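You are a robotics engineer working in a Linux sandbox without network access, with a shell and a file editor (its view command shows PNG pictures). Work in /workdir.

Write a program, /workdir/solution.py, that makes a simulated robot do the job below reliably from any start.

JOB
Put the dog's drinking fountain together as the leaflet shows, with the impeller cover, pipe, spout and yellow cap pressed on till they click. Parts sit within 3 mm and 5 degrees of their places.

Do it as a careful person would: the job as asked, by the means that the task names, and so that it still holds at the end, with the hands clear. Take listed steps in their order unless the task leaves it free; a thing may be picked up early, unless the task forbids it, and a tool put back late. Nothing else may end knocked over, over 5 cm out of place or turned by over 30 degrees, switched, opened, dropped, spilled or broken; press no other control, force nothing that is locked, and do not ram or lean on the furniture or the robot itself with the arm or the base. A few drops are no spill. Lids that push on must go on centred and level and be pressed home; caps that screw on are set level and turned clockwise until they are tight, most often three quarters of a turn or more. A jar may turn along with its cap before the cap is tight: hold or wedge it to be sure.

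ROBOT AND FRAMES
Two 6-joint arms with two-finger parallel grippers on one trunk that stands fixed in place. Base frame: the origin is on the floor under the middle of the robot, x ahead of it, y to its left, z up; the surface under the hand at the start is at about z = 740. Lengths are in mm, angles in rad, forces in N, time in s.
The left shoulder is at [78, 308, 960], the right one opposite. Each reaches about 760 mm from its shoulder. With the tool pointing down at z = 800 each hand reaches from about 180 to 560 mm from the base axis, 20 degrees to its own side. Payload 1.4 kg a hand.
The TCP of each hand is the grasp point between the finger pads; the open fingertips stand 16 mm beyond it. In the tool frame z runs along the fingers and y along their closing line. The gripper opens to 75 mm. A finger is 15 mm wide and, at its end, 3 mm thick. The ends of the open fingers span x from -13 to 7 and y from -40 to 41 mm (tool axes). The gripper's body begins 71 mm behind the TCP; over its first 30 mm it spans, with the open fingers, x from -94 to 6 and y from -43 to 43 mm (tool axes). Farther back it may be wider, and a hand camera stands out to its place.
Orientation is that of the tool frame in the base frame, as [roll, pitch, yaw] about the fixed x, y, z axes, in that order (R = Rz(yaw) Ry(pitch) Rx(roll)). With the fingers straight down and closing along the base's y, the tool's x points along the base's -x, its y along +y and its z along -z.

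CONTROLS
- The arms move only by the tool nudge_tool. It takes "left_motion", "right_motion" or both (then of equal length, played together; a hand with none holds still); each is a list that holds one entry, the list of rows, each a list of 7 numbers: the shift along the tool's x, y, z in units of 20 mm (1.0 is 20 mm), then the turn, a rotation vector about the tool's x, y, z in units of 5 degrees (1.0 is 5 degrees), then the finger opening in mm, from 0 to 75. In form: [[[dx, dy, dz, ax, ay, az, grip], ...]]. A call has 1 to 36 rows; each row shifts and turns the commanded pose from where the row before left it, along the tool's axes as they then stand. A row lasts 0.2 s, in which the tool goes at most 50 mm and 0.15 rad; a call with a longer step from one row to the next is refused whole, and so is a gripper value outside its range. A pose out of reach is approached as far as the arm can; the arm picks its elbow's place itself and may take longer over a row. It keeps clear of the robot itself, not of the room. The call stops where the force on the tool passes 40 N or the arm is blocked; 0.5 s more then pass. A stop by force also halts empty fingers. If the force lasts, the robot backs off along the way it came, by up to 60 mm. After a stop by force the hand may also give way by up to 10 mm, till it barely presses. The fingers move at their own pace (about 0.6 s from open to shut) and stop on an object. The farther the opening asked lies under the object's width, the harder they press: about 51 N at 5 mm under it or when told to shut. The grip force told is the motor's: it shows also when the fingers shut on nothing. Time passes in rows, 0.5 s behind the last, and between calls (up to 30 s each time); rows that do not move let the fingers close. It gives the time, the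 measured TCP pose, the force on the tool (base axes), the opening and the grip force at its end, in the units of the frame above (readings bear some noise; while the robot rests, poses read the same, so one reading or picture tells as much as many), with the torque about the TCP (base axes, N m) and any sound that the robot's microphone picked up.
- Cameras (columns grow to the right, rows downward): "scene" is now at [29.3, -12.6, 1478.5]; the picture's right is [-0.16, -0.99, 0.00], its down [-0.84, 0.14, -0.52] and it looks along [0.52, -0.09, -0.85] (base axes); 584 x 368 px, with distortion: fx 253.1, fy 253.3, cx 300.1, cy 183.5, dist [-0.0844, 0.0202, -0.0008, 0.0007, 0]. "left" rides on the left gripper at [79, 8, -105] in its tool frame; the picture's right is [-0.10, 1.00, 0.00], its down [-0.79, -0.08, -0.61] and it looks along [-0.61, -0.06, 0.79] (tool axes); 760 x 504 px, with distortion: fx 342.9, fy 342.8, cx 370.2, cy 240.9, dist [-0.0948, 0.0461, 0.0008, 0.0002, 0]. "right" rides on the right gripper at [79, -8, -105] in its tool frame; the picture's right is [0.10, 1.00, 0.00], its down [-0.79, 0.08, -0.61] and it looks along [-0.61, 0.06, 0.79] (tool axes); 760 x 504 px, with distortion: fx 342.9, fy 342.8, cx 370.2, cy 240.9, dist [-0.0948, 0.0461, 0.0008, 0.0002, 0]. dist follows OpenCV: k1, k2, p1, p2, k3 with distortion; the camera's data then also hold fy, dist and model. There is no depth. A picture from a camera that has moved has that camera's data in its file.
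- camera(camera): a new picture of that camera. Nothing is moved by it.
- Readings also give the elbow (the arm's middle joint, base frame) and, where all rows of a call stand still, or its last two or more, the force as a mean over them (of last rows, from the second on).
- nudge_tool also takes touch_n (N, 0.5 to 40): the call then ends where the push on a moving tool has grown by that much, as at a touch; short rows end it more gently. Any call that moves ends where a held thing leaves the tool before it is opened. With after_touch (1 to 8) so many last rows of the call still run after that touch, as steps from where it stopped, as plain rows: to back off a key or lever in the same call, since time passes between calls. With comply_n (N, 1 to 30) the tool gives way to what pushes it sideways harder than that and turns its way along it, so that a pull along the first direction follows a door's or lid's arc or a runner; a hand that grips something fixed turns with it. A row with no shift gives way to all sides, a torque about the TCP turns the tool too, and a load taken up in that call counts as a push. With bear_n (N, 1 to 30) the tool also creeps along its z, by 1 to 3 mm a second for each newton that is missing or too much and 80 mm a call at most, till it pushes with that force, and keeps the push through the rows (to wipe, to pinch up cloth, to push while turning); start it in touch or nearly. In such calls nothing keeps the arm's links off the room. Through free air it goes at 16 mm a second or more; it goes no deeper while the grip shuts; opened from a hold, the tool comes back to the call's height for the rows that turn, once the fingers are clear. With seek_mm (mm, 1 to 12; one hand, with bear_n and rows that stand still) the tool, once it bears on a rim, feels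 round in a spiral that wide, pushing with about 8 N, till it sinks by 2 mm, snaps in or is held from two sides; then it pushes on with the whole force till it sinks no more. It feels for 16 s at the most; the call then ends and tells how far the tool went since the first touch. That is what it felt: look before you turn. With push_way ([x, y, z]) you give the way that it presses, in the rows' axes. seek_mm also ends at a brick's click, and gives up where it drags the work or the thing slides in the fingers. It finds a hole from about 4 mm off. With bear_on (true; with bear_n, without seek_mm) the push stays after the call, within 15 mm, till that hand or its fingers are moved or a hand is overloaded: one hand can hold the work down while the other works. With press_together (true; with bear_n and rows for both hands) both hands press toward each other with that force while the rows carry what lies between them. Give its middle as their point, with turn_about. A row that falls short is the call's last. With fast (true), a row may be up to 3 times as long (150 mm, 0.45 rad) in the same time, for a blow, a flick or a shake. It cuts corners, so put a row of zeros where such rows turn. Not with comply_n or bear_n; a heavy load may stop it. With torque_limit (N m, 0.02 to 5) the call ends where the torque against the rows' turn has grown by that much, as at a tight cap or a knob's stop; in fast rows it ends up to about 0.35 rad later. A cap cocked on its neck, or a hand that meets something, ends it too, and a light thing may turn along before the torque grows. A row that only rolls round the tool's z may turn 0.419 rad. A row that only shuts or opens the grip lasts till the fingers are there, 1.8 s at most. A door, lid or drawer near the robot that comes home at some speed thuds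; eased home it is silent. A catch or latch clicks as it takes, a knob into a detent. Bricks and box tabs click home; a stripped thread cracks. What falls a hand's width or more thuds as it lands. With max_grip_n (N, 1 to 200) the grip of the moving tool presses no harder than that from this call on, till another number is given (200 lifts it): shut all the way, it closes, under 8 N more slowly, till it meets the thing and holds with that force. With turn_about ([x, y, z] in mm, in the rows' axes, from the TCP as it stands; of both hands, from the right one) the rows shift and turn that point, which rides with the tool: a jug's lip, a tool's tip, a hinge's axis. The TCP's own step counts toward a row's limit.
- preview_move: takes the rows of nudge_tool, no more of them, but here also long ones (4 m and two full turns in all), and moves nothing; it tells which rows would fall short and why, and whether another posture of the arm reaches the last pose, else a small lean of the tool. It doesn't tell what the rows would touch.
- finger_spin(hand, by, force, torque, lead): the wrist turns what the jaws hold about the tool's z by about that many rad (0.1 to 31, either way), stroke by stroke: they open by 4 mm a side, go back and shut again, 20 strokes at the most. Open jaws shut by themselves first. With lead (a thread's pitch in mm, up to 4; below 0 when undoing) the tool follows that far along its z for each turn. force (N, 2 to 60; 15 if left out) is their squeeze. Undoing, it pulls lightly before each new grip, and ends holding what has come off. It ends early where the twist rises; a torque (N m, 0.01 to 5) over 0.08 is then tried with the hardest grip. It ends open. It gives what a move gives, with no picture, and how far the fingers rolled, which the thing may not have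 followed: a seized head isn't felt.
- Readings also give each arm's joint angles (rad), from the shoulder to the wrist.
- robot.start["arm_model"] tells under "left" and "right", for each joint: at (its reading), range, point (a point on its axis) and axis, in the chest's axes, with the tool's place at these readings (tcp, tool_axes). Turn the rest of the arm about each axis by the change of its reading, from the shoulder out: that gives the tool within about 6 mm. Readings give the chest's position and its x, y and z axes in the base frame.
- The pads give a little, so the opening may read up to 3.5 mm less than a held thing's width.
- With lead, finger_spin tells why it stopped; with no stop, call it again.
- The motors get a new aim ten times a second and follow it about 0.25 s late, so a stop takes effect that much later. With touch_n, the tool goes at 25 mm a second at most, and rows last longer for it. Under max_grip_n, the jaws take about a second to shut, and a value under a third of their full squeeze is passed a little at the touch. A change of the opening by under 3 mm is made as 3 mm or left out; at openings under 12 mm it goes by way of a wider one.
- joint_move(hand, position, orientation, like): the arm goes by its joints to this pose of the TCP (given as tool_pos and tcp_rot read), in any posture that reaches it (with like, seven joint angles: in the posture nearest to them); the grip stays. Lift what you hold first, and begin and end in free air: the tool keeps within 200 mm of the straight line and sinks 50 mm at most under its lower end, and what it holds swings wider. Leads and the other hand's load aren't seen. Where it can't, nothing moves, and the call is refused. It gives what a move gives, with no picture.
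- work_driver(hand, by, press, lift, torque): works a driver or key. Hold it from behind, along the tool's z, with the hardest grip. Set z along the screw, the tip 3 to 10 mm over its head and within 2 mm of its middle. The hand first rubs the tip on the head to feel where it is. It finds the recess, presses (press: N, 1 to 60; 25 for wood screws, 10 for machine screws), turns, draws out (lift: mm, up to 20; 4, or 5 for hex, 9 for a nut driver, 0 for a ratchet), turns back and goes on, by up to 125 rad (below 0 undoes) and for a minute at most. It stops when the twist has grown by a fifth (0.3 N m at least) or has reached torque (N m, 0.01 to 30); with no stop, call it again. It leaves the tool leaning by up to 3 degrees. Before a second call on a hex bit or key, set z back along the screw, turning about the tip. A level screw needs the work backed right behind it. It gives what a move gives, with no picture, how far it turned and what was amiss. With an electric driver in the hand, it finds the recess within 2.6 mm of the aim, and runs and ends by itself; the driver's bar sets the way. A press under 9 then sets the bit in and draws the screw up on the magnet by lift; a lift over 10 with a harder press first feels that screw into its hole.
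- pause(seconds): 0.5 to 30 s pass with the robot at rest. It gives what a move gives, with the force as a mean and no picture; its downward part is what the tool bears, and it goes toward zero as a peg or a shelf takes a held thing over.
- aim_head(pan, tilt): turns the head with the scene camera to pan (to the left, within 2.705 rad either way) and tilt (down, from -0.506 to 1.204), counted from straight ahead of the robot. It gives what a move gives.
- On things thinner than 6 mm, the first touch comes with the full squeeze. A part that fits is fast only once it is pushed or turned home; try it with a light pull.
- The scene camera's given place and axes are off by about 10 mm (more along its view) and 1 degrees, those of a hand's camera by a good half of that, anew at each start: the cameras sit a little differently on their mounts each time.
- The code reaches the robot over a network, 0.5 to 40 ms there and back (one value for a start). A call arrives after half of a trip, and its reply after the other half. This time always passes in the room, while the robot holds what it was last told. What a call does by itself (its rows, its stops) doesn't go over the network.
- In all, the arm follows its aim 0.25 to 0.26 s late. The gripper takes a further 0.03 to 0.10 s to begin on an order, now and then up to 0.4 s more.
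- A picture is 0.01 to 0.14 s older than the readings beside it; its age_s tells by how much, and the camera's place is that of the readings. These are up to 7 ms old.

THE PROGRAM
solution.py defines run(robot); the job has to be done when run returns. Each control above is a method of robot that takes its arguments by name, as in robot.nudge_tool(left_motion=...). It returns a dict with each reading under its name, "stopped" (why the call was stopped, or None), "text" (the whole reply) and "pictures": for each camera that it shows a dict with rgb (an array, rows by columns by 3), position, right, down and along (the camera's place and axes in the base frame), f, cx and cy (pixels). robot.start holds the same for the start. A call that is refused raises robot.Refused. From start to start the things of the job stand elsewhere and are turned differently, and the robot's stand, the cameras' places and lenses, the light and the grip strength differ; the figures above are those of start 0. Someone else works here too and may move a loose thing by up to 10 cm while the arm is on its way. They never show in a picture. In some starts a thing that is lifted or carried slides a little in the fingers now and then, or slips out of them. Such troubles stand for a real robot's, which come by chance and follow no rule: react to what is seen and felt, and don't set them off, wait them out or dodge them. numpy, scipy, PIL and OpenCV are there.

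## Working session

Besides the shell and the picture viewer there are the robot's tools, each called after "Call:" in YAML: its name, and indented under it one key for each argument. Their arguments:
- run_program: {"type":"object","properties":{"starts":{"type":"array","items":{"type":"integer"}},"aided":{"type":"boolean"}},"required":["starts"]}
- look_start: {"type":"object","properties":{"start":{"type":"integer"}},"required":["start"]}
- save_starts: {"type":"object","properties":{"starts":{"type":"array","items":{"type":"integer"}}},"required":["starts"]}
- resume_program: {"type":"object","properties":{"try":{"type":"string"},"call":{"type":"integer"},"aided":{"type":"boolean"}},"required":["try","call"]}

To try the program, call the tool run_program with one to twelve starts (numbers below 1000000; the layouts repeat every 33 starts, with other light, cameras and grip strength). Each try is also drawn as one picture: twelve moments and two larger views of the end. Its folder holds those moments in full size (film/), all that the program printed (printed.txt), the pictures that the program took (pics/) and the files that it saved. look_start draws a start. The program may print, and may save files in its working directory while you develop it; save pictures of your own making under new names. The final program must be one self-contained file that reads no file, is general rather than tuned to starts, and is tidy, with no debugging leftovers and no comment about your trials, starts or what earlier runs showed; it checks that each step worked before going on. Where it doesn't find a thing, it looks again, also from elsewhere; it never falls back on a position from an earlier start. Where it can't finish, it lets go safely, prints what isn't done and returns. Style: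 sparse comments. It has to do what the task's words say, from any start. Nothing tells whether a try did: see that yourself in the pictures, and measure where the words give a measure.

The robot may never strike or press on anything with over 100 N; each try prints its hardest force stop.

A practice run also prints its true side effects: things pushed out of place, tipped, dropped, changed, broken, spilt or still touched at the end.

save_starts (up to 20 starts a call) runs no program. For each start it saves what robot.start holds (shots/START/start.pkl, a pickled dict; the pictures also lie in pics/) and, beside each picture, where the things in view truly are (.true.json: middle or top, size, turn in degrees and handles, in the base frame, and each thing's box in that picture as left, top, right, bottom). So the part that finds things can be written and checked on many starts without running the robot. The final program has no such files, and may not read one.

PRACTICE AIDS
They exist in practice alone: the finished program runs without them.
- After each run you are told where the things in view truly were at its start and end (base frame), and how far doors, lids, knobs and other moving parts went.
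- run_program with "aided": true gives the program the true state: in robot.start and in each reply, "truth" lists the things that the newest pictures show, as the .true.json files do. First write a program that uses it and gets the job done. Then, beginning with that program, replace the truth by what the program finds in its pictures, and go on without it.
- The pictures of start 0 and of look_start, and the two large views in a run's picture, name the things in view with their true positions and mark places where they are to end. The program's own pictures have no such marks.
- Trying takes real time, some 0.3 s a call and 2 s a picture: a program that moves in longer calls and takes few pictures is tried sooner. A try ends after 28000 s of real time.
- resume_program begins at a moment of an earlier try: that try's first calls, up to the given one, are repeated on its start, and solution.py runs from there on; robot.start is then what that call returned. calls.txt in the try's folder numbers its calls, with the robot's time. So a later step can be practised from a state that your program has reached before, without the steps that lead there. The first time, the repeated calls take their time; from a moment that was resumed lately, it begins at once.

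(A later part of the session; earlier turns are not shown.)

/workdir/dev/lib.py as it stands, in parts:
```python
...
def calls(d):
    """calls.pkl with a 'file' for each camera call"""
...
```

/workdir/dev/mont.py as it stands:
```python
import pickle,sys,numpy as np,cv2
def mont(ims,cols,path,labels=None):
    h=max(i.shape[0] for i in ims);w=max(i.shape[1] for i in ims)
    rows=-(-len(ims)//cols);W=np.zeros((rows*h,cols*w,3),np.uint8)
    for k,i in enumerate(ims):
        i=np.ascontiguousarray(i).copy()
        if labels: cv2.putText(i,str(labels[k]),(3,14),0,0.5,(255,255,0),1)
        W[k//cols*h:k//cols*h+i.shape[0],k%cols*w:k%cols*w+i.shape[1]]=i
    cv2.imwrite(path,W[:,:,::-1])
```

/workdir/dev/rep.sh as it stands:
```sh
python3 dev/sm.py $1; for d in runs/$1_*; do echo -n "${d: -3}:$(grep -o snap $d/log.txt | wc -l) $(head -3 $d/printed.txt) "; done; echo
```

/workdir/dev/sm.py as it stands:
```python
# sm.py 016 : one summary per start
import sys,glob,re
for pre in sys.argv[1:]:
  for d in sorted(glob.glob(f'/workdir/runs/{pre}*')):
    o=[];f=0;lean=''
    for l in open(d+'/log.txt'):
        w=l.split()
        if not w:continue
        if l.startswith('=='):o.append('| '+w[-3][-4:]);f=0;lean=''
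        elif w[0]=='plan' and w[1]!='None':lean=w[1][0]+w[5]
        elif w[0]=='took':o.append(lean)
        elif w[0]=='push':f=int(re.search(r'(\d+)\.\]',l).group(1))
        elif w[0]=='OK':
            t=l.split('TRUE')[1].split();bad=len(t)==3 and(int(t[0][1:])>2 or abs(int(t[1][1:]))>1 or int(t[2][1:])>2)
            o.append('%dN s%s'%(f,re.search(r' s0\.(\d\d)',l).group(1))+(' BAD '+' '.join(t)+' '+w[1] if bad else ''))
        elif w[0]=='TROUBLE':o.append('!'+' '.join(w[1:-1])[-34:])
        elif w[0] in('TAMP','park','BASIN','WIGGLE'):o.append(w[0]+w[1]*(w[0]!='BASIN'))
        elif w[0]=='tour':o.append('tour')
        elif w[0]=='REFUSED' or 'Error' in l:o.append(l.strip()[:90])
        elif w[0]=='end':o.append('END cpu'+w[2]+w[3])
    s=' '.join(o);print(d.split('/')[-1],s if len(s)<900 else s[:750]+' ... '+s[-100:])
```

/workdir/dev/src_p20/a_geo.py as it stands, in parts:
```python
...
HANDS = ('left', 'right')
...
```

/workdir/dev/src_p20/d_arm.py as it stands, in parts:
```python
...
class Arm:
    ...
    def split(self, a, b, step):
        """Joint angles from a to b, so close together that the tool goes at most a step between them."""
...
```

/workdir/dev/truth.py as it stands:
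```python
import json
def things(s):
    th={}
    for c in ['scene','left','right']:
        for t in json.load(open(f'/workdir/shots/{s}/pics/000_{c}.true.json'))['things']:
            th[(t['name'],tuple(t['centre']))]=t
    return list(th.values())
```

Call:
run_program:
  starts: [332,333,334,335,336,337,338,339,340,341,342,343]

```text
start 332: the program ran to its end; ended at 546 s after 498 calls; force stops 0; side effects: none; picture: runs/051_start332/film.png
truly, at the start (base frame, mm): fountain basin middle [405.0, -82.0, 786.0], turned 23.0 degrees; pump motor middle [329.0, 115.0, 763.0], turned 140.0 degrees; pump impeller middle [460.0, 105.0, 763.0], turned 9.0 degrees; foam ring middle [337.0, -290.0, 759.0], turned 82.0 degrees; filter plate middle [539.0, 301.0, 761.0], turned -25.0 degrees; carbon filter middle [356.0, 301.0, 758.0], turned -5.0 degrees; carbon filter middle [373.0, 190.0, 758.0], turned -123.0 degrees; drinking dish middle [509.0, -502.0, 762.0], turned 31.0 degrees; impeller cover middle [549.0, 139.0, 764.0], turned 66.0 degrees; riser pipe middle [539.0, 90.0, 788.0], turned -90.0 degrees; dome spout middle [493.0, -304.0, 763.0], turned 114.0 degrees; spout cap middle [347.0, -405.0, 757.0], turned -114.0 degrees; drying board middle [439.0, 200.0, 744.0], turned -90.0 degrees; drying board middle [469.0, -408.0, 744.0], turned -92.0 degrees
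truly, at the end (base frame, mm): fountain basin middle [484.0, -143.0, 786.0], turned 23.0 degrees; carbon filter middle [493.0, -194.0, 820.0], turned -144.0 degrees; drinking dish middle [485.0, -144.0, 839.0], turned 80.0 degrees; dome spout middle [485.0, -144.0, 870.0], turned 137.0 degrees; spout cap middle [485.0, -144.0, 884.0], turned -77.0 degrees; drying board middle [469.0, -408.0, 744.0], turned -92.0 degrees; drying board middle [439.0, 200.0, 744.0], turned -90.0 degrees

start 333: the program ran to its end; ended at 380 s after 373 calls; force stops 0; side effects: none; picture: runs/051_start333/film.png
truly, at the start (base frame, mm): fountain basin middle [479.0, -80.0, 786.0], turned 102.0 degrees; pump motor middle [376.0, 112.0, 760.0], turned 144.0 degrees; pump impeller middle [489.0, 115.0, 763.0], turned -84.0 degrees; foam ring middle [366.0, -430.0, 761.0], turned -83.0 degrees; filter plate middle [571.0, 312.0, 761.0], turned 32.0 degrees; carbon filter middle [364.0, 338.0, 758.0], turned 142.0 degrees; carbon filter middle [390.0, 245.0, 758.0], turned -48.0 degrees; drinking dish middle [572.0, -474.0, 761.0], turned 46.0 degrees; impeller cover middle [532.0, 134.0, 764.0], turned -166.0 degrees; riser pipe middle [613.0, 129.0, 788.0], turned -84.0 degrees; dome spout middle [540.0, -276.0, 763.0], turned -26.0 degrees; spout cap middle [461.0, -303.0, 757.0], turned -122.0 degrees; drying board middle [502.0, 227.0, 744.0], turned -84.0 degrees; drying board middle [474.0, -402.0, 744.0], turned -86.0 degrees
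truly, at the end (base frame, mm): fountain basin middle [479.0, -80.0, 786.0], turned 102.0 degrees; filter plate middle [479.0, -80.0, 818.0], turned -10.0 degrees; carbon filter middle [428.0, -72.0, 819.0], turned 100.0 degrees; carbon filter middle [531.0, -90.0, 819.0], turned -67.0 degrees; drinking dish middle [479.0, -80.0, 839.0], turned 91.0 degrees; riser pipe middle [479.0, -80.0, 830.0], turned -114.0 degrees; dome spout middle [479.0, -80.0, 870.0], turned 4.0 degrees; spout cap middle [479.0, -80.0, 884.0], turned -92.0 degrees; drying board middle [474.0, -402.0, 744.0], turned -86.0 degrees; drying board middle [502.0, 227.0, 744.0], turned -84.0 degrees

start 334: the program ran to its end; ended at 462 s after 448 calls; force stops 0; side effects: none; picture: runs/051_start334/film.png
truly, at the start (base frame, mm): fountain basin middle [486.0, 33.0, 786.0], turned -176.0 degrees; pump motor middle [323.0, 217.0, 763.0], turned 109.0 degrees; pump impeller middle [404.0, 224.0, 763.0], turned 63.0 degrees; foam ring middle [339.0, -200.0, 761.0], turned 141.0 degrees; filter plate middle [528.0, 409.0, 761.0], turned -151.0 degrees; carbon filter middle [344.0, 440.0, 758.0], turned 79.0 degrees; carbon filter middle [312.0, 346.0, 755.0], turned -177.0 degrees; drinking dish middle [393.0, -405.0, 762.0], turned 172.0 degrees; impeller cover middle [499.0, 230.0, 764.0], turned -141.0 degrees; riser pipe middle [544.0, 202.0, 788.0], turned -92.0 degrees; dome spout middle [533.0, -229.0, 763.0], turned -96.0 degrees; spout cap middle [511.0, -136.0, 748.0], turned -77.0 degrees; drying board middle [447.0, 315.0, 744.0], turned -92.0 degrees; drying board middle [428.0, -323.0, 744.0], turned -96.0 degrees
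truly, at the end (base frame, mm): fountain basin middle [486.0, 33.0, 786.0], turned -176.0 degrees; drinking dish middle [486.0, 32.0, 839.0], turned -130.0 degrees; dome spout middle [487.0, 32.0, 870.0], turned -69.0 degrees; spout cap middle [487.0, 32.0, 884.0], turned -50.0 degrees; drying board middle [428.0, -323.0, 744.0], turned -96.0 degrees; drying board middle [447.0, 315.0, 744.0], turned -92.0 degrees

start 335: the program ran to its end; ended at 448 s after 430 calls; force stops 0; side effects: none; picture: runs/051_start335/film.png
truly, at the start (base frame, mm): fountain basin middle [502.0, -106.0, 786.0], turned -88.0 degrees; pump motor middle [338.0, 63.0, 760.0], turned 27.0 degrees; pump impeller middle [401.0, 123.0, 763.0], turned -98.0 degrees; foam ring middle [342.0, -250.0, 759.0], turned 74.0 degrees; filter plate middle [516.0, 294.0, 761.0], turned -151.0 degrees; carbon filter middle [343.0, 334.0, 758.0], turned 74.0 degrees; carbon filter middle [321.0, 151.0, 756.0], turned -139.0 degrees; drinking dish middle [524.0, -487.0, 760.0], turned -159.0 degrees; impeller cover middle [499.0, 100.0, 764.0], turned 73.0 degrees; riser pipe middle [551.0, 91.0, 788.0], turned -92.0 degrees; dome spout middle [522.0, -292.0, 763.0], turned -92.0 degrees; spout cap middle [313.0, -416.0, 757.0], turned -40.0 degrees; drying board middle [456.0, 205.0, 744.0], turned -92.0 degrees; drying board middle [424.0, -395.0, 744.0], turned -92.0 degrees
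truly, at the end (base frame, mm): fountain basin middle [502.0, -106.0, 786.0], turned -88.0 degrees; filter plate middle [502.0, -107.0, 818.0], turned 176.0 degrees; carbon filter middle [553.0, -111.0, 819.0], turned -16.0 degrees; drinking dish middle [501.0, -106.0, 839.0], turned -104.0 degrees; dome spout middle [502.0, -106.0, 870.0], turned 44.0 degrees; spout cap middle [502.0, -106.0, 884.0], turned -95.0 degrees; drying board middle [424.0, -395.0, 744.0], turned -92.0 degrees; drying board middle [456.0, 205.0, 744.0], turned -92.0 degrees

start 336: the program ran to its end; ended at 430 s after 412 calls; force stops 0; side effects: none; picture: runs/051_start336/film.png
truly, at the start (base frame, mm): fountain basin middle [487.0, -74.0, 786.0], turned 173.0 degrees; pump motor middle [370.0, 84.0, 760.0], turned -151.0 degrees; pump impeller middle [501.0, 80.0, 763.0], turned 117.0 degrees; foam ring middle [417.0, -234.0, 760.0], turned 177.0 degrees; filter plate middle [543.0, 238.0, 761.0], turned -93.0 degrees; carbon filter middle [418.0, 319.0, 758.0], turned 173.0 degrees; carbon filter middle [403.0, 237.0, 758.0], turned 9.0 degrees; drinking dish middle [593.0, -455.0, 760.0], turned -72.0 degrees; impeller cover middle [554.0, 78.0, 764.0], turned 10.0 degrees; riser pipe middle [604.0, 84.0, 788.0], turned -93.0 degrees; dome spout middle [403.0, -372.0, 763.0], turned 34.0 degrees; spout cap middle [532.0, -308.0, 757.0], turned 126.0 degrees; drying board middle [511.0, 200.0, 744.0], turned -93.0 degrees; drying board middle [504.0, -367.0, 744.0], turned -85.0 degrees
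truly, at the end (base frame, mm): fountain basin middle [487.0, -74.0, 786.0], turned 173.0 degrees; filter plate middle [488.0, -74.0, 818.0], turned -136.0 degrees; carbon filter middle [525.0, -39.0, 819.0], turned 138.0 degrees; carbon filter middle [451.0, -111.0, 819.0], turned -22.0 degrees; drinking dish middle [488.0, -74.0, 839.0], turned -19.0 degrees; riser pipe middle [487.0, -74.0, 830.0], turned -117.0 degrees; dome spout middle [487.0, -74.0, 870.0], turned 78.0 degrees; spout cap middle [487.0, -74.0, 884.0], turned 150.0 degrees; drying board middle [504.0, -367.0, 744.0], turned -85.0 degrees; drying board middle [511.0, 200.0, 744.0], turned -93.0 degrees

start 337: the program ran to its end; ended at 396 s after 391 calls; force stops 0; side effects: none; picture: runs/051_start337/film.png
truly, at the start (base frame, mm): fountain basin middle [440.0, -65.0, 786.0], turned -91.0 degrees; pump motor middle [319.0, 142.0, 763.0], turned 0.0 degrees; pump impeller middle [353.0, 90.0, 763.0], turned 76.0 degrees; foam ring middle [370.0, -228.0, 760.0], turned -151.0 degrees; filter plate middle [502.0, 255.0, 761.0], turned -170.0 degrees; carbon filter middle [299.0, 328.0, 757.0], turned -143.0 degrees; carbon filter middle [336.0, 245.0, 758.0], turned -96.0 degrees; drinking dish middle [506.0, -421.0, 761.0], turned 94.0 degrees; impeller cover middle [410.0, 76.0, 764.0], turned -91.0 degrees; riser pipe middle [475.0, 74.0, 788.0], turned -91.0 degrees; dome spout middle [521.0, -261.0, 761.0], turned -119.0 degrees; spout cap middle [280.0, -333.0, 757.0], turned 83.0 degrees; drying board middle [378.0, 187.0, 744.0], turned -91.0 degrees; drying board middle [389.0, -370.0, 744.0], turned -90.0 degrees; leaflet middle [679.0, -85.0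, 873.0], turned -90.0 degrees
truly, at the end (base frame, mm): fountain basin middle [440.0, -65.0, 786.0], turned -91.0 degrees; filter plate middle [440.0, -66.0, 818.0], turned 152.0 degrees; carbon filter middle [394.0, -43.0, 819.0], turned 97.0 degrees; carbon filter middle [486.0, -90.0, 819.0], turned -89.0 degrees; drinking dish middle [439.0, -66.0, 839.0], turned 147.0 degrees; riser pipe middle [440.0, -66.0, 830.0], turned -102.0 degrees; dome spout middle [440.0, -66.0, 870.0], turned -87.0 degrees; spout cap middle [440.0, -66.0, 884.0], turned -174.0 degrees; drying board middle [389.0, -370.0, 744.0], turned -90.0 degrees; drying board middle [378.0, 187.0, 744.0], turned -91.0 degrees

start 338: the program ran to its end; ended at 512 s after 453 calls; force stops 0; side effects: none; picture: runs/051_start338/film.png
truly, at the start (base frame, mm): fountain basin middle [438.0, -145.0, 786.0], turned -89.0 degrees; pump motor middle [309.0, 125.0, 760.0], turned -37.0 degrees; pump impeller middle [371.0, 98.0, 763.0], turned -65.0 degrees; foam ring middle [315.0, -399.0, 761.0], turned -129.0 degrees; filter plate middle [541.0, 286.0, 761.0], turned 156.0 degrees; carbon filter middle [481.0, 148.0, 758.0], turned 127.0 degrees; carbon filter middle [369.0, 236.0, 758.0], turned -102.0 degrees; drinking dish middle [512.0, -493.0, 762.0], turned -82.0 degrees; impeller cover middle [404.0, 141.0, 764.0], turned 5.0 degrees; riser pipe middle [542.0, 87.0, 788.0], turned -102.0 degrees; dome spout middle [533.0, -321.0, 763.0], turned -90.0 degrees; spout cap middle [275.0, -300.0, 748.0], turned -105.0 degrees; drying board middle [467.0, 215.0, 744.0], turned -102.0 degrees; drying board middle [439.0, -427.0, 744.0], turned -90.0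 degrees
truly, at the end (base frame, mm): fountain basin middle [439.0, -145.0, 786.0], turned -89.0 degrees; filter plate middle [438.0, -145.0, 818.0], turned 108.0 degrees; carbon filter middle [422.0, -96.0, 819.0], turned 99.0 degrees; drinking dish middle [438.0, -146.0, 839.0], turned -38.0 degrees; riser pipe middle [438.0, -145.0, 830.0], turned -134.0 degrees; dome spout middle [438.0, -145.0, 870.0], turned -78.0 degrees; spout cap middle [438.0, -145.0, 884.0], turned -1.0 degrees; drying board middle [439.0, -427.0, 744.0], turned -90.0 degrees; drying board middle [467.0, 215.0, 744.0], turned -102.0 degrees

start 339: the program ran to its end; ended at 535 s after 501 calls; force stops 0; side effects: none; picture: runs/051_start339/film.png
truly, at the start (base frame, mm): fountain basin middle [404.0, -129.0, 786.0], turned 169.0 degrees; pump motor middle [321.0, 32.0, 759.0], turned 23.0 degrees; pump impeller middle [324.0, 371.0, 750.0], turned -49.0 degrees; foam ring middle [364.0, -479.0, 761.0], turned -128.0 degrees; filter plate middle [472.0, 292.0, 761.0], turned -2.0 degrees; carbon filter middle [330.0, 217.0, 758.0], turned -12.0 degrees; carbon filter middle [344.0, 155.0, 758.0], turned -83.0 degrees; drinking dish middle [551.0, -552.0, 760.0], turned 133.0 degrees; impeller cover middle [491.0, 62.0, 764.0], turned -83.0 degrees; riser pipe middle [555.0, 70.0, 788.0], turned -83.0 degrees; dome spout middle [406.0, -353.0, 763.0], turned -129.0 degrees; spout cap middle [487.0, -378.0, 757.0], turned 60.0 degrees; drying board middle [443.0, 167.0, 744.0], turned -83.0 degrees; drying board middle [450.0, -465.0, 744.0], turned -93.0 degrees; leaflet middle [718.0, -180.0, 873.0], turned -96.0 degrees
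truly, at the end (base frame, mm): fountain basin middle [404.0, -129.0, 786.0], turned 169.0 degrees; filter plate middle [404.0, -130.0, 818.0], turned -52.0 degrees; carbon filter middle [373.0, -88.0, 819.0], turned -61.0 degrees; carbon filter middle [436.0, -171.0, 819.0], turned -155.0 degrees; drinking dish middle [404.0, -129.0, 839.0], turned -164.0 degrees; riser pipe middle [404.0, -129.0, 830.0], turned -103.0 degrees; dome spout middle [404.0, -129.0, 870.0], turned -85.0 degrees; spout cap middle [404.0, -129.0, 884.0], turned 97.0 degrees; drying board middle [450.0, -465.0, 744.0], turned -93.0 degrees; drying board middle [443.0, 167.0, 744.0], turned -83.0 degrees

start 340: the program ran to its end; ended at 506 s after 485 calls; force stops 0; side effects: none; picture: runs/051_start340/film.png
truly, at the start (base frame, mm): fountain basin middle [498.0, -131.0, 786.0], turned -102.0 degrees; pump motor middle [346.0, 52.0, 763.0], turned 131.0 degrees; pump impeller middle [411.0, 62.0, 763.0], turned -86.0 degrees; foam ring middle [360.0, -357.0, 760.0], turned 105.0 degrees; filter plate middle [525.0, 221.0, 761.0], turned -86.0 degrees; carbon filter middle [366.0, 267.0, 758.0], turned -172.0 degrees; carbon filter middle [379.0, 168.0, 758.0], turned 170.0 degrees; drinking dish middle [455.0, -561.0, 762.0], turned 160.0 degrees; impeller cover middle [471.0, 65.0, 764.0], turned -86.0 degrees; riser pipe middle [536.0, 69.0, 788.0], turned -86.0 degrees; dome spout middle [444.0, -380.0, 763.0], turned -97.0 degrees; spout cap middle [507.0, -383.0, 757.0], turned -169.0 degrees; drying board middle [429.0, 173.0, 744.0], turned -86.0 degrees; drying board middle [481.0, -477.0, 744.0], turned -87.0 degrees
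truly, at the end (base frame, mm): fountain basin middle [498.0, -131.0, 786.0], turned -102.0 degrees; filter plate middle [498.0, -131.0, 818.0], turned -121.0 degrees; carbon filter middle [472.0, -177.0, 819.0], turned 134.0 degrees; carbon filter middle [525.0, -87.0, 821.0], turned 160.0 degrees; drinking dish middle [498.0, -131.0, 839.0], turned -150.0 degrees; riser pipe middle [498.0, -131.0, 830.0], turned -101.0 degrees; dome spout middle [498.0, -131.0, 870.0], turned -68.0 degrees; spout cap middle [498.0, -131.0, 884.0], turned -140.0 degrees; drying board middle [481.0, -477.0, 744.0], turned -87.0 degrees; drying board middle [429.0, 173.0, 744.0], turned -86.0 degrees

start 341: the program ran to its end; ended at 430 s after 412 calls; force stops 0; side effects: none; picture: runs/051_start341/film.png
truly, at the start (base frame, mm): fountain basin middle [464.0, -136.0, 786.0], turned -90.0 degrees; pump motor middle [292.0, 65.0, 763.0], turned -118.0 degrees; pump impeller middle [312.0, 168.0, 763.0], turned -158.0 degrees; foam ring middle [259.0, -384.0, 759.0], turned -33.0 degrees; filter plate middle [441.0, 255.0, 761.0], turned 102.0 degrees; carbon filter middle [360.0, 101.0, 758.0], turned 83.0 degrees; carbon filter middle [285.0, 265.0, 758.0], turned -75.0 degrees; drinking dish middle [419.0, -459.0, 762.0], turned -90.0 degrees; impeller cover middle [450.0, 59.0, 764.0], turned 1.0 degrees; riser pipe middle [490.0, 60.0, 788.0], turned -84.0 degrees; dome spout middle [514.0, -308.0, 763.0], turned 158.0 degrees; spout cap middle [360.0, -306.0, 757.0], turned -180.0 degrees; drying board middle [379.0, 158.0, 744.0], turned -84.0 degrees; drying board middle [393.0, -423.0, 744.0], turned -90.0 degrees; leaflet middle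 [685.0, -163.0, 873.0], turned -91.0 degrees
truly, at the end (base frame, mm): fountain basin middle [464.0, -136.0, 786.0], turned -90.0 degrees; filter plate middle [463.0, -136.0, 818.0], turned 64.0 degrees; drinking dish middle [463.0, -137.0, 839.0], turned -55.0 degrees; riser pipe middle [463.0, -136.0, 830.0], turned -82.0 degrees; dome spout middle [463.0, -136.0, 870.0], turned -113.0 degrees; spout cap middle [463.0, -136.0, 884.0], turned 166.0 degrees; drying board middle [393.0, -423.0, 744.0], turned -90.0 degrees; drying board middle [379.0, 158.0, 744.0], turned -84.0 degrees

start 342: the program ran to its end; ended at 471 s after 463 calls; force stops 0; side effects: none; picture: runs/051_start342/film.png
truly, at the start (base frame, mm): fountain basin middle [468.0, -39.0, 786.0], turned -87.0 degrees; pump motor middle [375.0, 147.0, 763.0], turned -90.0 degrees; pump impeller middle [329.0, 200.0, 763.0], turned -178.0 degrees; foam ring middle [402.0, -208.0, 761.0], turned -90.0 degrees; filter plate middle [512.0, 291.0, 761.0], turned 10.0 degrees; carbon filter middle [317.0, 375.0, 758.0], turned 161.0 degrees; carbon filter middle [309.0, 306.0, 758.0], turned 103.0 degrees; drinking dish middle [491.0, -407.0, 762.0], turned 170.0 degrees; impeller cover middle [484.0, 114.0, 760.0], turned -172.0 degrees; riser pipe middle [537.0, 156.0, 788.0], turned -88.0 degrees; dome spout middle [539.0, -220.0, 763.0], turned -85.0 degrees; spout cap middle [484.0, -231.0, 757.0], turned -166.0 degrees; drying board middle [434.0, 263.0, 744.0], turned -88.0 degrees; drying board middle [454.0, -334.0, 744.0], turned -85.0 degrees
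truly, at the end (base frame, mm): fountain basin middle [468.0, -39.0, 786.0], turned -87.0 degrees; filter plate middle [469.0, -39.0, 818.0], turned -41.0 degrees; carbon filter middle [430.0, -5.0, 819.0], turned 93.0 degrees; carbon filter middle [509.0, -72.0, 819.0], turned 0.0 degrees; drinking dish middle [469.0, -39.0, 839.0], turned -156.0 degrees; riser pipe middle [469.0, -39.0, 830.0], turned -119.0 degrees; dome spout middle [469.0, -39.0, 870.0], turned -93.0 degrees; spout cap middle [469.0, -39.0, 884.0], turned -145.0 degrees; drying board middle [454.0, -334.0, 744.0], turned -85.0 degrees; drying board middle [434.0, 263.0, 744.0], turned -88.0 degrees

start 343: the program ran to its end; ended at 405 s after 415 calls; force stops 0; side effects: none; picture: runs/051_start343/film.png
truly, at the start (base frame, mm): fountain basin middle [491.0, -123.0, 786.0], turned -77.0 degrees; pump motor middle [383.0, 41.0, 763.0], turned 162.0 degrees; pump impeller middle [368.0, 101.0, 763.0], turned 124.0 degrees; foam ring middle [386.0, -322.0, 761.0], turned -104.0 degrees; filter plate middle [570.0, 235.0, 761.0], turned 169.0 degrees; carbon filter middle [364.0, 293.0, 756.0], turned 92.0 degrees; carbon filter middle [362.0, 169.0, 758.0], turned -29.0 degrees; drinking dish middle [435.0, -552.0, 762.0], turned 86.0 degrees; impeller cover middle [493.0, 35.0, 764.0], turned -92.0 degrees; riser pipe middle [558.0, 33.0, 788.0], turned -92.0 degrees; dome spout middle [567.0, -360.0, 763.0], turned -104.0 degrees; spout cap middle [448.0, -312.0, 757.0], turned 167.0 degrees; drying board middle [450.0, -440.0, 744.0], turned -104.0 degrees; drying board middle [462.0, 147.0, 744.0], turned -92.0 degrees; leaflet middle [734.0, -136.0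, 873.0], turned -90.0 degrees
truly, at the end (base frame, mm): fountain basin middle [491.0, -123.0, 786.0], turned -77.0 degrees; filter plate middle [492.0, -123.0, 818.0], turned 124.0 degrees; carbon filter middle [463.0, -81.0, 819.0], turned -16.0 degrees; carbon filter middle [521.0, -166.0, 819.0], turned -53.0 degrees; drinking dish middle [491.0, -124.0, 839.0], turned 144.0 degrees; riser pipe middle [492.0, -124.0, 830.0], turned -111.0 degrees; dome spout middle [492.0, -124.0, 870.0], turned -77.0 degrees; spout cap middle [492.0, -124.0, 884.0], turned -167.0 degrees; drying board middle [450.0, -440.0, 744.0], turned -104.0 degrees; drying board middle [462.0, 147.0, 744.0], turned -92.0 degrees
```

```bash
cd /workdir; bash dev/rep.sh 051
```

```text
051_start332 tour | otor r14 BASIN 17N s37 | ller r35 TAMP#114 TAMP#128 12N s75 | over l0 park#153 r7 12N s67 | ring r0 0N s83 | pipe l14 park#234 r0 17N s63 | late l42 7N s73 | lter l28 12N s68 | lter l0 park#362 r7 12N s67 | dish r7 0N s50 | pout r0 17N s71 | cap r7 17N s66 END cpu75#498
051_start333 tour | otor r14 17N s44 | ller l28 12N s73 | over l21 12N s61 | ring r7 0N s86 | pipe l28 17N s69 | late l28 0N s75 | lter l35 7N s68 | lter l21 12N s70 | dish r28 0N s68 | pout r14 17N s79 | cap r14 17N s72 END cpu70#373
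051_start334 tour | otor l14 17N s38 | ller !it has moved #58 !it is not where it was #62 tour l21 12N s75 | over l7 12N s69 | ring r21 0N s92 | pipe l14 TAMP#203 22N s80 | late l21 0N s78 | lter l21 12N s72 | lter l7 12N s72 | dish r28 7N s68 | pout r28 17N s76 | cap r28 TAMP#429 17N s76 END cpu78#448
051_start335 tour | otor r14 17N s39 | ller r21 park#68 r7 12N s74 | over l35 TAMP#140 17N s64 | ring r14 7N s84 | pipe l35 17N s74 | late l42 7N s77 | lter l0 park#263 r21 12N s72 | lter r7 12N s73 | dish r14 0N s63 | pout r0 17N s79 | cap r0 17N s71 END cpu69#430
051_start336 tour | otor r14 17N s41 | ller l28 12N s61 | over l28 17N s63 | ring r28 0N s81 | pipe l35 TAMP#180 17N s81 | late l35 7N s73 | lter !it has moved #239 l42 12N s62 | lter l28 12N s61 | dish r28 0N s67 | pout r14 17N s80 | cap r14 17N s78 END cpu70#412
051_start337 tour | otor r14 12N s50 | ller r7 12N s75 | over r14 TAMP#117 17N s63 | ring r28 0N s89 | pipe r21 7N s75 | late l21 0N s74 | lter l28 12N s48 | lter l7 12N s70 | dish r7 0N s57 | pout r28 17N s71 | cap r0 17N s69 END cpu63#391
051_start338 tour | otor r14 !d pose is now the measured one #38 r14 17N s36 | ller r14 12N s61 | over r28 12N s58 | ring r0 0N s83 | pipe l35 17N s66 | late l35 7N s78 | lter l21 12N s73 | lter r42 12N s58 | dish r14 0N s63 | pout r7 17N s73 | cap r151 park#385 r75 park#410 r0 17N s71 END cpu121#453
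051_start339 tour tour | otor r14 17N s42 | ller l49 park#91 r14 12N s60 | over l21 !the arm was held up #148 TAMP#169 22N s64 | ring r0 r7 TAMP#238 7N s86 | pipe l28 17N s71 | late l28 0N s76 | lter r21 12N s75 | lter l14 12N s73 | dish r28 0N s65 | pout !it has moved #425 r7 17N s72 | cap r0 TAMP#485 17N s79 END cpu107#501
051_start340 tour | otor r14 17N s42 | ller r14 12N s65 | over r28 17N s63 | ring r0 0N s78 | pipe r42 7N s71 | late l42 WIGGLE#265 6N s71 | lter !the arm was held up #288 r28 12N s69 | lter l0 park#341 r7 12N s70 | dish r14 0N s54 | pout r14 17N s76 | cap r14 17N s75 END cpu76#485
051_start341 tour | otor !it has moved #33 r14 17N s31 | ller r21 12N s58 | over r21 12N s46 | ring !it is out of reach #132 r0 0N s74 | pipe r28 12N s71 | late l35 0N s66 | lter r14 12N s65 | lter r42 12N s55 | dish r7 0N s51 | pout r0 12N s63 | cap r0 17N s62 END cpu70#412
051_start342 tour | otor l14 17N s33 | ller l21 12N s69 | over l49 TAMP#131 17N s61 | ring r14 0N s88 | pipe l21 7N s73 | late l21 0N s72 | lter l28 12N s60 | lter l7 12N s65 | dish r14 ! pose is now the measured one #336 r21 7N s60 | pout r14 TAMP#415 17N s77 | cap r14 17N s73 END cpu79#463
051_start343 tour | otor r14 17N s48 | ller r14 12N s62 | over r28 12N s63 | ring r7 7N s86 | pipe l35 17N s76 | late l42 0N s76 | lter r28 12N s68 | lter l28 12N s77 | dish r14 0N s69 | pout r14 17N s84 | cap r14 17N s77 END cpu68#415
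332:4  333:4  334:4  335:4  336:4  337:4  338:4  339:4  340:4  341:4  342:4  343:4  
```

```bash
cd /workdir && sed -n '3,22p' runs/051_start332/log.txt | cut -c1-170; echo; awk '/== filter plate/{f=1} /== dish/{f=0} f' runs/051_start340/log.txt | cut -c1-175 | sed -n '14,90p'
```

```text
== motor #25 t27
 plan right cost 0.3 lean 14 seat
  look #29 t64 w53.9 motor [329.2 114.6 762.8] t0.6 s0.47 | boa70 mot47 imp48 cov61 pip62 pla60 fil63 fil76
 settle motor [329.2 114.6 762.8] t0.6 s0.47
 plan right cost 0.4 lean 14 seat
  look #31 t66 w53.9 motor [329.1 114.6 762.9] t0.7 s0.46 | boa75 mot46 imp62 cov65 pip61 pla57 fil46
  look #33 t67 w53.9 motor [329.1 114.6 763.2] t0.7 s0.44 | boa64 mot44 imp61 cov66 pip73 pla58 fil47
 took #34 t68 w41.0
  look #36 t69 w41.0 motor [327.4 113.5 781.4] t1.6 s0.47 | boa69 mot47 imp61!19 cov66 pip64 pla56 fil56
 BASIN basin [ 483.8 -143.7  786.1] t0.0 s0.65
  look #39 t73 w41.0 motor [402.8 -85.6 878.8] t1.0 s0.47 | boa71 boa63 mot47 imp56 cov59 pip58 pla66 fil71 fil71 spo76 bas65 boa71 mot47 imp57 cov59 pip57 pla66 fil71 fi
  look #41 t76 w41.0 motor [ 481.3 -140.7  786.2] t0.1 s0.36 seat[-2.6  3.1 24.2] | bas54 mot36 imp65 cov59 pip60 pla61
  look #43 t77 w41.0 motor [ 483.4 -142.6  778.4] t0.1 s0.37 seat[-0.6  1.2 16.4] | bas53 mot37 imp68 cov46 pip53 pla59
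  look #45 t78 w41.0 motor [ 484.6 -143.1  774.9] t0.1 s0.32 seat[ 0.6  0.8 12.8] | bas46 mot32 pip53 pla56
  look #47 t79 w41.0 motor [ 484.5 -143.8  774.6] t0.1 s0.31 seat[ 0.5  0.1 12.6] | bas44 mot31 pip52 pla55
  slid #48 t80 F[-4.  -0.9  5. ] w41.0 off[0.8 0.3 4.7] tilt0.3 miss [0.8 0.2 6.2]
  push [-0. -0. -7.] #49 t82 F[-0.5  0.6  7.9] w41.0 off[-0.2  0.1  4. ] tilt0.2
  push [ -0.  -0. -12.] #50 t83 F[-1.7 -0.8 11.9] w41.0 off[-1.1  0.6 -0.6] tilt0.4
  push [ -0.  -0. -17.] #51 t84 F[-2.4 -1.3 16.5] w41.0 off[-1.6  1.2 -2.3] tilt0.4
  relax #52 t85 F[ 4.1  1.2 -0.1] w41.0 off[0.4 1.1 0.7] tilt0.1

  look #258 t285 w29.1 plate [ 499.1 -131.5  884.4] t0.1 s0.55 seat[ 0.8  0.7 66.4] | pla55 dis65
  look #260 t286 w29.1 plate [ 497.3 -131.9  881.8] t0.3 s0.55 seat[-1.1  0.4 63.8] | pla55 dis68
  slid #261 t287 F[ 1.2 -0.1 -0.2] w29.1 off[ 4.9 -4.1 61.6] tilt2.2 miss [ 4.2 -3.5 13. ]
  push [-0. -0. -7.] #262 t289 F[ 3.5 -3.   7.3] w29.1 off[ 3.7 -4.7 60.3] tilt2.3
  relax #263 t290 F[-1.2  1.7 -1.4] w29.1 off[ 5.  -5.5 62.3] tilt2.8
  look #264 t290 w29.1 plate [ 503.2 -137.3  880.2] t2.8 s0.53 seat[ 5.3 -5.5 62.3] | pla53 dis68
  slid #265 t292 F[ 1.4 -2.8 -0.1] w29.1 off[ 0.3 -1.2 65.5] tilt0.4 miss [ 0.2 -1.   3.2]
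 WIGGLE #265 t292
  push [-0. -0. -6.] #266 t294 F[-0.5 -0.6  1.4] w29.1 off[-7.4  6.8 41.8] tilt2.7
  relax #267 t295 F[ 5.6 -6.2 -1.7] w29.1 off[-6.2  6.2 41.1] tilt1.9
  look #268 t295 w29.1 plate [ 492.5 -125.7  857.8] t2.2 s0.54 seat[-6.2  6.8 39.8] | pla54 dis60 spo63
  slid #270 t299 F[-0.1  1.   0. ] w29.7 off[-0.7  0.7 26.1] tilt0.1 miss [-0.8  0.8  1.8]
  relax #271 t300 F[-2.3  2.7 -1.4] w29.7 off[-0.9  1.6 25. ] tilt0.3
  look #272 t300 w29.7 plate [ 497.1 -130.8  842.4] t0.1 s0.53 seat[-1.9  1.2 24.4] | boa72 pip62 pla53 dis58
  slid #274 t302 F[ 1.8 -1.1  0. ] w29.7 off[-0.6  1.7 11. ] tilt0.2 miss [-0.6  1.7  2.1]
  relax #275 t303 F[ 2.7 -2.7 -1.9] w29.7 off[-1.7  1.6  9.4] tilt0.2
  look #276 t303 w29.7 plate [ 497.1 -130.4  826.4] t0.4 s0.61 seat[-1.2  1.4  8.4] | bas61 pip76 pla61 dis67
  slid #278 t305 F[ 2.5 -2.6 -0.5] w29.7 off[ 0.  -0.7  3. ] tilt0.3 miss [-0.1 -0.6  4.5]
  relax #279 t306 F[-4.3  4.5 -1.2] w29.7 off[-2.1 -0.4  0.7] tilt0.1
  look #280 t306 w29.7 plate [ 496.8 -132.3  819.4] t0.2 s0.62 seat[-0.7  0.3  1.4] | bas60 pip74 pla62 dis69
 release #280 t306
  look #283 t308 w37.5 plate [ 497.2 -131.8  818.6] t0.1 s0.71 seat[-0.6  0.3  0.6] | bas60 boa73 pip74 pla71 dis54 spo40
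 OK #283 t308 plate [ 497.2 -131.8  818.6] t0.1 s0.71 [-0.6  0.3  0.6] 72/99 TRUE None
== carbon filter #283 t308
 plan right cost 1.0 lean 28 seat
 STOPS #287 t320 [ 0.9 -4.2  8.7 -3.5  0.5  0.9] [-153.6  153.6]
 TROUBLE the arm was held up #288 t321
 STOPS #290 t325 [ 1.6  0.1 -4.8  2.7  0.4  1.9] [-153.6  153.6]
  look #295 t330 w53.4 filter [378.8 169.  758.4] t0.3 s0.73 | bas74 boa83 pla75 fil73 fil70
 settle filter [378.8 169.  758.4] t0.3 s0.73
 plan right cost 1.0 lean 28 seat
  look #298 t333 w53.4 filter [378.8 169.1 758.4] t0.3 s0.72 | boa84 fil72 fil64
 settle filter [378.8 169.1 758.4] t0.3 s0.72
 plan right cost 1.0 lean 28 seat
  look #300 t335 w53.4 filter [378.7 169.2 758.4] t0.3 s0.67 | boa85 fil67 fil51
  look #302 t336 w53.4 filter [378.7 169.2 758.4] t0.3 s0.57 | boa82 fil57 fil66
  look #304 t337 w53.4 filter [378.7 169.3 758.4] t0.3 s0.57 | boa80 fil57 fil68
 took #306 t340 w40.8
  look #308 t341 w40.8 filter [377.  169.9 777.1] t0.3 s0.59 | boa87 fil59 fil52
  look #310 t344 w40.8 filter [526.4 -86.7 905.4] t0.4 s0.68 seat[ 2.3  0.7 86.5] | boa53 pip59 pla84 fil68 fil48
  look #312 t345 w40.8 filter [525.  -86.3 844.8] t0.7 s0.59 seat[ 0.9  1.1 25.9] | boa40 pip76 pla74 fil59 fil34
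  look #314 t347 w40.8 filter [523.1 -87.2 831.6] t0.2 s0.53 seat[-1.   0.  12.7] | boa39 pip83 pla66 fil53 fil49
  look #316 t348 w40.8 filter [523.9 -87.  828.8] t0.2 s0.62 seat[-0.2  0.3  9.9] | boa37 pip78 pla70 fil62 fil40
  slid #317 t349 F[-0.3  0.1  1.7] w40.8 off[ 1.8 -0.3  3. ] tilt0.5 miss [ 1.7 -0.5  4.4]
  push [-0. -0. -7.] #318 t350 F[-2.  -1.   5.3] w40.8 off[0.1 0.8 1. ] tilt0.1
  push [ -0.  -0. -12.] #319 t351 F[-4.6 -1.1 10.4] w40.8 off[-0.4  0.3  0.4] tilt0.0
  relax #320 t352 F[-3.4 -2.2 -1.7] w40.8 off[0.3 0.9 1.8] tilt0.2
  look #321 t352 w40.8 filter [524.7 -87.1 820.6] t0.6 s0.64 seat[0.7 0.2 1.7] | boa35 pip75 pla72 fil64 -fil
 release #321 t352
  look #324 t355 w49.8 filter [524.8 -87.6 820.5] t0.4 s0.69 seat[ 0.8 -0.1  1.7] | boa39 pip75 pla67 fil69 fil49
 OK #324 t355 filter [524.8 -87.6 820.5] t0.4 s0.69 [ 0.8 -0.1  1.7] 72/92 TRUE None
== carbon filter #324 t355
 plan left cost 1.6 lean 42 seat
  look #329 t364 w53.7 filter [365.3 269.8 758.5] t1.2 s0.49 | bas63 boa91 pip68 fil61
 settle filter [365.3 269.8 758.5] t1.2 s0.49
 plan left cost 1.7 lean 0 [284. -76. 740.]
  look #333 t370 w53.7 filter [365.3 269.8 758.5] t1.1 s0.80 | boa89 fil80
  look #335 t371 w53.7 filter [365.3 269.8 758.5] t1.0 s0.74 | boa87 fil74
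  look #337 t372 w53.7 filter [365.3 269.8 758.5] t1.0 s0.72 | boa91 fil72
 took #339 t374 w41.1
  look #341 t375 w41.1 filter [365.3 270.1 781. ] t0.4 s0.74 | boa92 fil74
 park #341 t375 [284. -76. 740.]
  look #345 t382 w41.1 filter [282.1 -77.1 762.2] t0.1 s0.71 | fil71
  slid #346 t384 F[ 0.3 -0.6  2.4] miss [-0.  -2.1  4.4]
  relax #347 t385 F[-0.1  1.4  0.2]
 release #347 t385
  look #351 t388 w50.1 filter [283.3 -79.2 750.9] t0.4 s0.76 | bas61 pla63 fil71 fil76
 settle filter [283.3 -79.2 750.9] t0.4 s0.76
 plan right cost 0.4 lean 7 seat
  look #355 t397 w53.7 filter [283.9 -79.7 749.7] t1.1 s0.64 | bas72 boa85 pip69 pla72 fil70 fil64
 settle filter [283.9 -79.7 749.7] t1.1 s0.64
 plan right cost 0.5 lean 7 seat
  look #357 t399 w53.7 filter [283.9 -79.6 749.8] t0.6 s0.74 | fil77 fil74
  look #359 t400 w53.7 filter [283.8 -79.5 749.8] t0.5 s0.78 | fil78
 took #360 t402 w39.9
  look #362 t403 w39.9 filter [282.5 -81.4 770.3] t0.3 s0.77 | fil76 fil77
  look #365 t407 w39.9 filter [ 471.4 -174.5  910.9] t0.6 s0.70 seat[ 0.5  2.  91.9] | bas66 boa36 pla77 fil70
```

```bash
cd /workdir && for p in filter impeller motor; do echo $p; grep -h " OK .* $p " runs/0{33,34,45,48,51}_*/log.txt | sed -E 's/.*s0\.[0-9]+( true\[[^]]*\] t[0-9]+)? \[ *([^]]*)\].*TRUE (.*)/\2 \3/' | awk '{printf "%s%s ", $3, ($5==""?"":"("$5")")}' | tr ' ' '\n' | sort -n | tail -14 | tr '\n' ' '; echo; done; awk '/== impeller #/{f=1} /== impeller cover/{f=0} f' runs/051_start332/log.txt | cut -c1-150 | tail -32; python3 - <<'E'
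import sys; sys.path.insert(0,'dev')
from lib import *
for d,ns,h in (('051_start340',range(283,292),None),('051_start339',range(144,150),None)):
    L=pickle.load(open('runs/'+d+'/calls.pkl','rb'))
    for n in ns:
        name,kw,r=L[n]
        if name=='camera':continue
        print(n,name,[(k,len(v[0])) for k,v in kw.items() if 'motion' in k],*[(np.array(r[h+'_joint angles'])[[0,1,3,4,5,6]],r['_aim'][h],np.array(r[h+'_tool_pos']).round(0)) for h in HANDS if h+'_motion' in kw or kw.get('hand')==h],r['time_s'],[l for l in r['text'].split('\n') if 'reach' in l or 'clear' in l or 'short' in l])
E
```

```text
filter
1.2(z0) 1.2(z0) 1.2(z0) 1.3 1.3 1.3 1.4(z0) 1.6 1.7 1.7 1.8(z0) 1.8(z0) 1.9 2.7(z0) 
impeller
2. 2. 2. 2.1 2.1(z-0) 2.3 2.3 2.3 2.3 2.4 3.3 3.8(z-0) 4.4 4.5(z-0) 
motor
0.3(z0) 0.4 0.4 0.4(z0) 0.5 0.5(z0) 0.6 0.6(z0) 0.7 0.7(z0) 0.7(z0) 0.8 0.9 0.9(z0) 
  relax #97 t154 F[ 1.2  0.6 -0.7] w21.0 off[ 4.8  1.1 15.5] tilt1.8
  look #98 t154 w21.0 impeller [ 489.1 -142.8  788. ] t1.7 s0.54 seat[ 4.8  0.8 15.2] | bas71 pla42
  look #100 t155 w21.0 impeller [ 483.7 -143.2  804.9] t1.7 s0.50 seat[-1.4  0.6 32.1] | bas58 mot42 imp50 pip56 pla60
  look #102 t156 w21.0 impeller [ 481.5 -144.7  801.5] t4.7 s0.51 seat[-4.5 -1.5 28.7] | bas61 imp51!49 pip52 pla52
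  look #104 t158 w21.0 impeller [ 481.9 -143.5  794.1] t0.5 s0.51 seat[-2.9 -0.2 21.3] | bas56 cov61 pla51
  look #106 t159 w21.0 impeller [ 483.1 -144.6  794.6] t0.2 s0.51 seat[-1.2  0.3 21.8] | bas58!28 cov54 pla53
  slid #107 t161 F[-3.4 -0.3  5.2] w21.0 off[3.2 0.9 6.1] tilt1.0 miss [2.7 0.8 7.5]
  push [-0. -0. -7.] #108 t163 F[-3.5 -0.9  6.6] w21.0 off[1.6 0.7 4.5] tilt0.7
  push [ -0.  -0. -12.] #109 t164 F[-2.5  0.1 12.4] w21.0 off[1.  0.2 3.2] tilt0.5
  relax #110 t166 F[-0.8 -0.7  0.9] w21.0 off[3.  0.9 5.7] tilt1.2
  look #111 t166 w21.0 impeller [ 486.8 -144.1  778.4] t1.1 s0.51 seat[2.7 0.9 5.6] | bas53 pla46
 release #111 t166
  look #114 t168 w30.0 impeller [ 486.9 -144.1  778.4] t1.1 s0.51 seat[2.7 0.9 5.6] | bas54 pla42
 TAMP #114 t168
  look #118 t174 w5.9 impeller [ 483.7 -145.1  776.5] t1.5 s0.75 seat[-0.5 -0.2  3.7] | bas59 boa73 mot45 imp75 cov57 pip64 pla69 spo45!17
  look #120 t175 w5.9 impeller [ 483.2 -144.4  776.4] t1.2 s0.70 seat[-0.7 -0.4  3.6] | bas57!16 mot47 imp70 cov52 pip62 pla66 spo46
  look #122 t176 w5.9 impeller [ 483.1 -144.4  776.6] t1.2 s0.74 seat[-0.8 -0.5  3.9] | bas56 mot46 imp74 cov57 pip61 pla69
  slid #123 t177 F[-7.5 -1.9  1.4] miss [-0.5 -0.4  1.3]
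  push [-0. -0. -7.] #124 t178 F[4.2 1.  5.7]
  push [ -0.  -0. -12.] #125 t179 F[-4.5 -2.  10.9]
  relax #126 t180 F[-3.4 -0.9 -0.3]
  look #128 t181 w5.9 impeller [ 482.4 -144.6  776.6] t1.4 s0.70 seat[-1.5 -0.6  3.8] | bas59 boa67 mot51 imp70 cov55 pip63 pla67 spo49
 TAMP #128 t181
  look #131 t183 w5.9 impeller [ 482.6 -144.8  776.4] t0.7 s0.76 seat[-1.6 -0.7  3.7] | bas60 boa69 mot48 imp76 cov57 pip62 pla66 spo48
  look #133 t184 w5.9 impeller [ 482.5 -144.9  776.6] t0.5 s0.71 seat[-1.8 -0.8  3.9] | bas58 mot47 imp71 cov59 pip63 pla67 spo51
  look #135 t185 w5.9 impeller [ 482.3 -145.   777. ] t0.5 s0.71 seat[-1.9 -0.8  4.2] | bas57 mot48 imp71 cov55 pip63 pla68
  slid #136 t186 F[-2.4 -1.   1. ] miss [0.8 0.6 2.1]
  push [-0. -0. -7.] #137 t188 F[2.5 0.7 7.9]
  push [ -0.  -0. -12.] #138 t189 F[-0.6 -1.  10.2]
  relax #139 t190 F[ 2.3 -0.4 -1. ]
  look #141 t191 w5.9 impeller [ 482.5 -144.3  777.2] t0.4 s0.75 seat[-2.1 -1.   4.4] | bas57!24 boa71 mot48 imp75 cov57 pip60 pla64 spo44
 OK #141 t191 impeller [ 482.5 -144.3  777.2] t0.4 s0.75 [-2.1 -1.   4.4] 78/85 TRUE None
284 nudge_tool [('left_motion', 22)] (array([-0.5 , -0.15,  1.93,  1.25,  1.58, -0.28]), array([ 0.79,  0.93,  1.04,  0.38,  1.59, -0.13]), array([244., 416., 986.])) 313.5 []
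285 pause [] 314.5 []
286 nudge_tool [('right_motion', 21)] (array([ 0.92,  1.03,  0.58,  1.14,  1.54, -0.01]), array([-0.48, -0.02,  1.83,  1.34,  1.56, -0.1 ]), array([387., 136., 908.])) 319.3 []
287 pause [] 320.3 []
288 joint_move [] (array([ 0.91,  1.05,  0.53,  1.16,  1.54, -0.02]), array([ 0.91,  1.03,  0.58,  1.13,  1.53, -0.03]), array([392., 134., 909.])) 321.1 []
289 pause [] 323.6 []
290 nudge_tool [('right_motion', 4)] (array([ 0.89,  0.9 ,  0.74,  1.12,  1.53, -0.04]), array([ 0.91,  1.03,  0.58,  1.13,  1.53, -0.03]), array([384., 110., 927.])) 325.0 []
291 nudge_tool [('right_motion', 1)] (array([ 0.89,  0.9 ,  0.75,  1.11,  1.53, -0.04]), array([ 0.89,  0.91,  0.69,  1.15,  1.53, -0.04]), array([388., 111., 927.])) 325.8 []
144 nudge_tool [('left_motion', 3)] (array([0.52, 0.83, 1.4 , 0.55, 1.65, 0.22]), array([0.51, 0.88, 1.42, 0.49, 1.65, 0.22]), array([487.,  63., 792.])) 191.9 []
146 nudge_tool [('left_motion', 9)] (array([0.9 , 1.13, 0.47, 1.16, 1.58, 0.02]), array([0.51, 0.83, 1.4 , 0.56, 1.65, 0.22]), array([ 405., -134.,  885.])) 194.7 []
147 pause [] 195.7 []
148 joint_move [] (array([0.9 , 1.13, 0.47, 1.15, 1.58, 0.02]), array([0.9 , 1.13, 0.47, 1.15, 1.58, 0.02]), array([ 406., -134.,  885.])) 196.4 []
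149 pause [] 198.9 []
```

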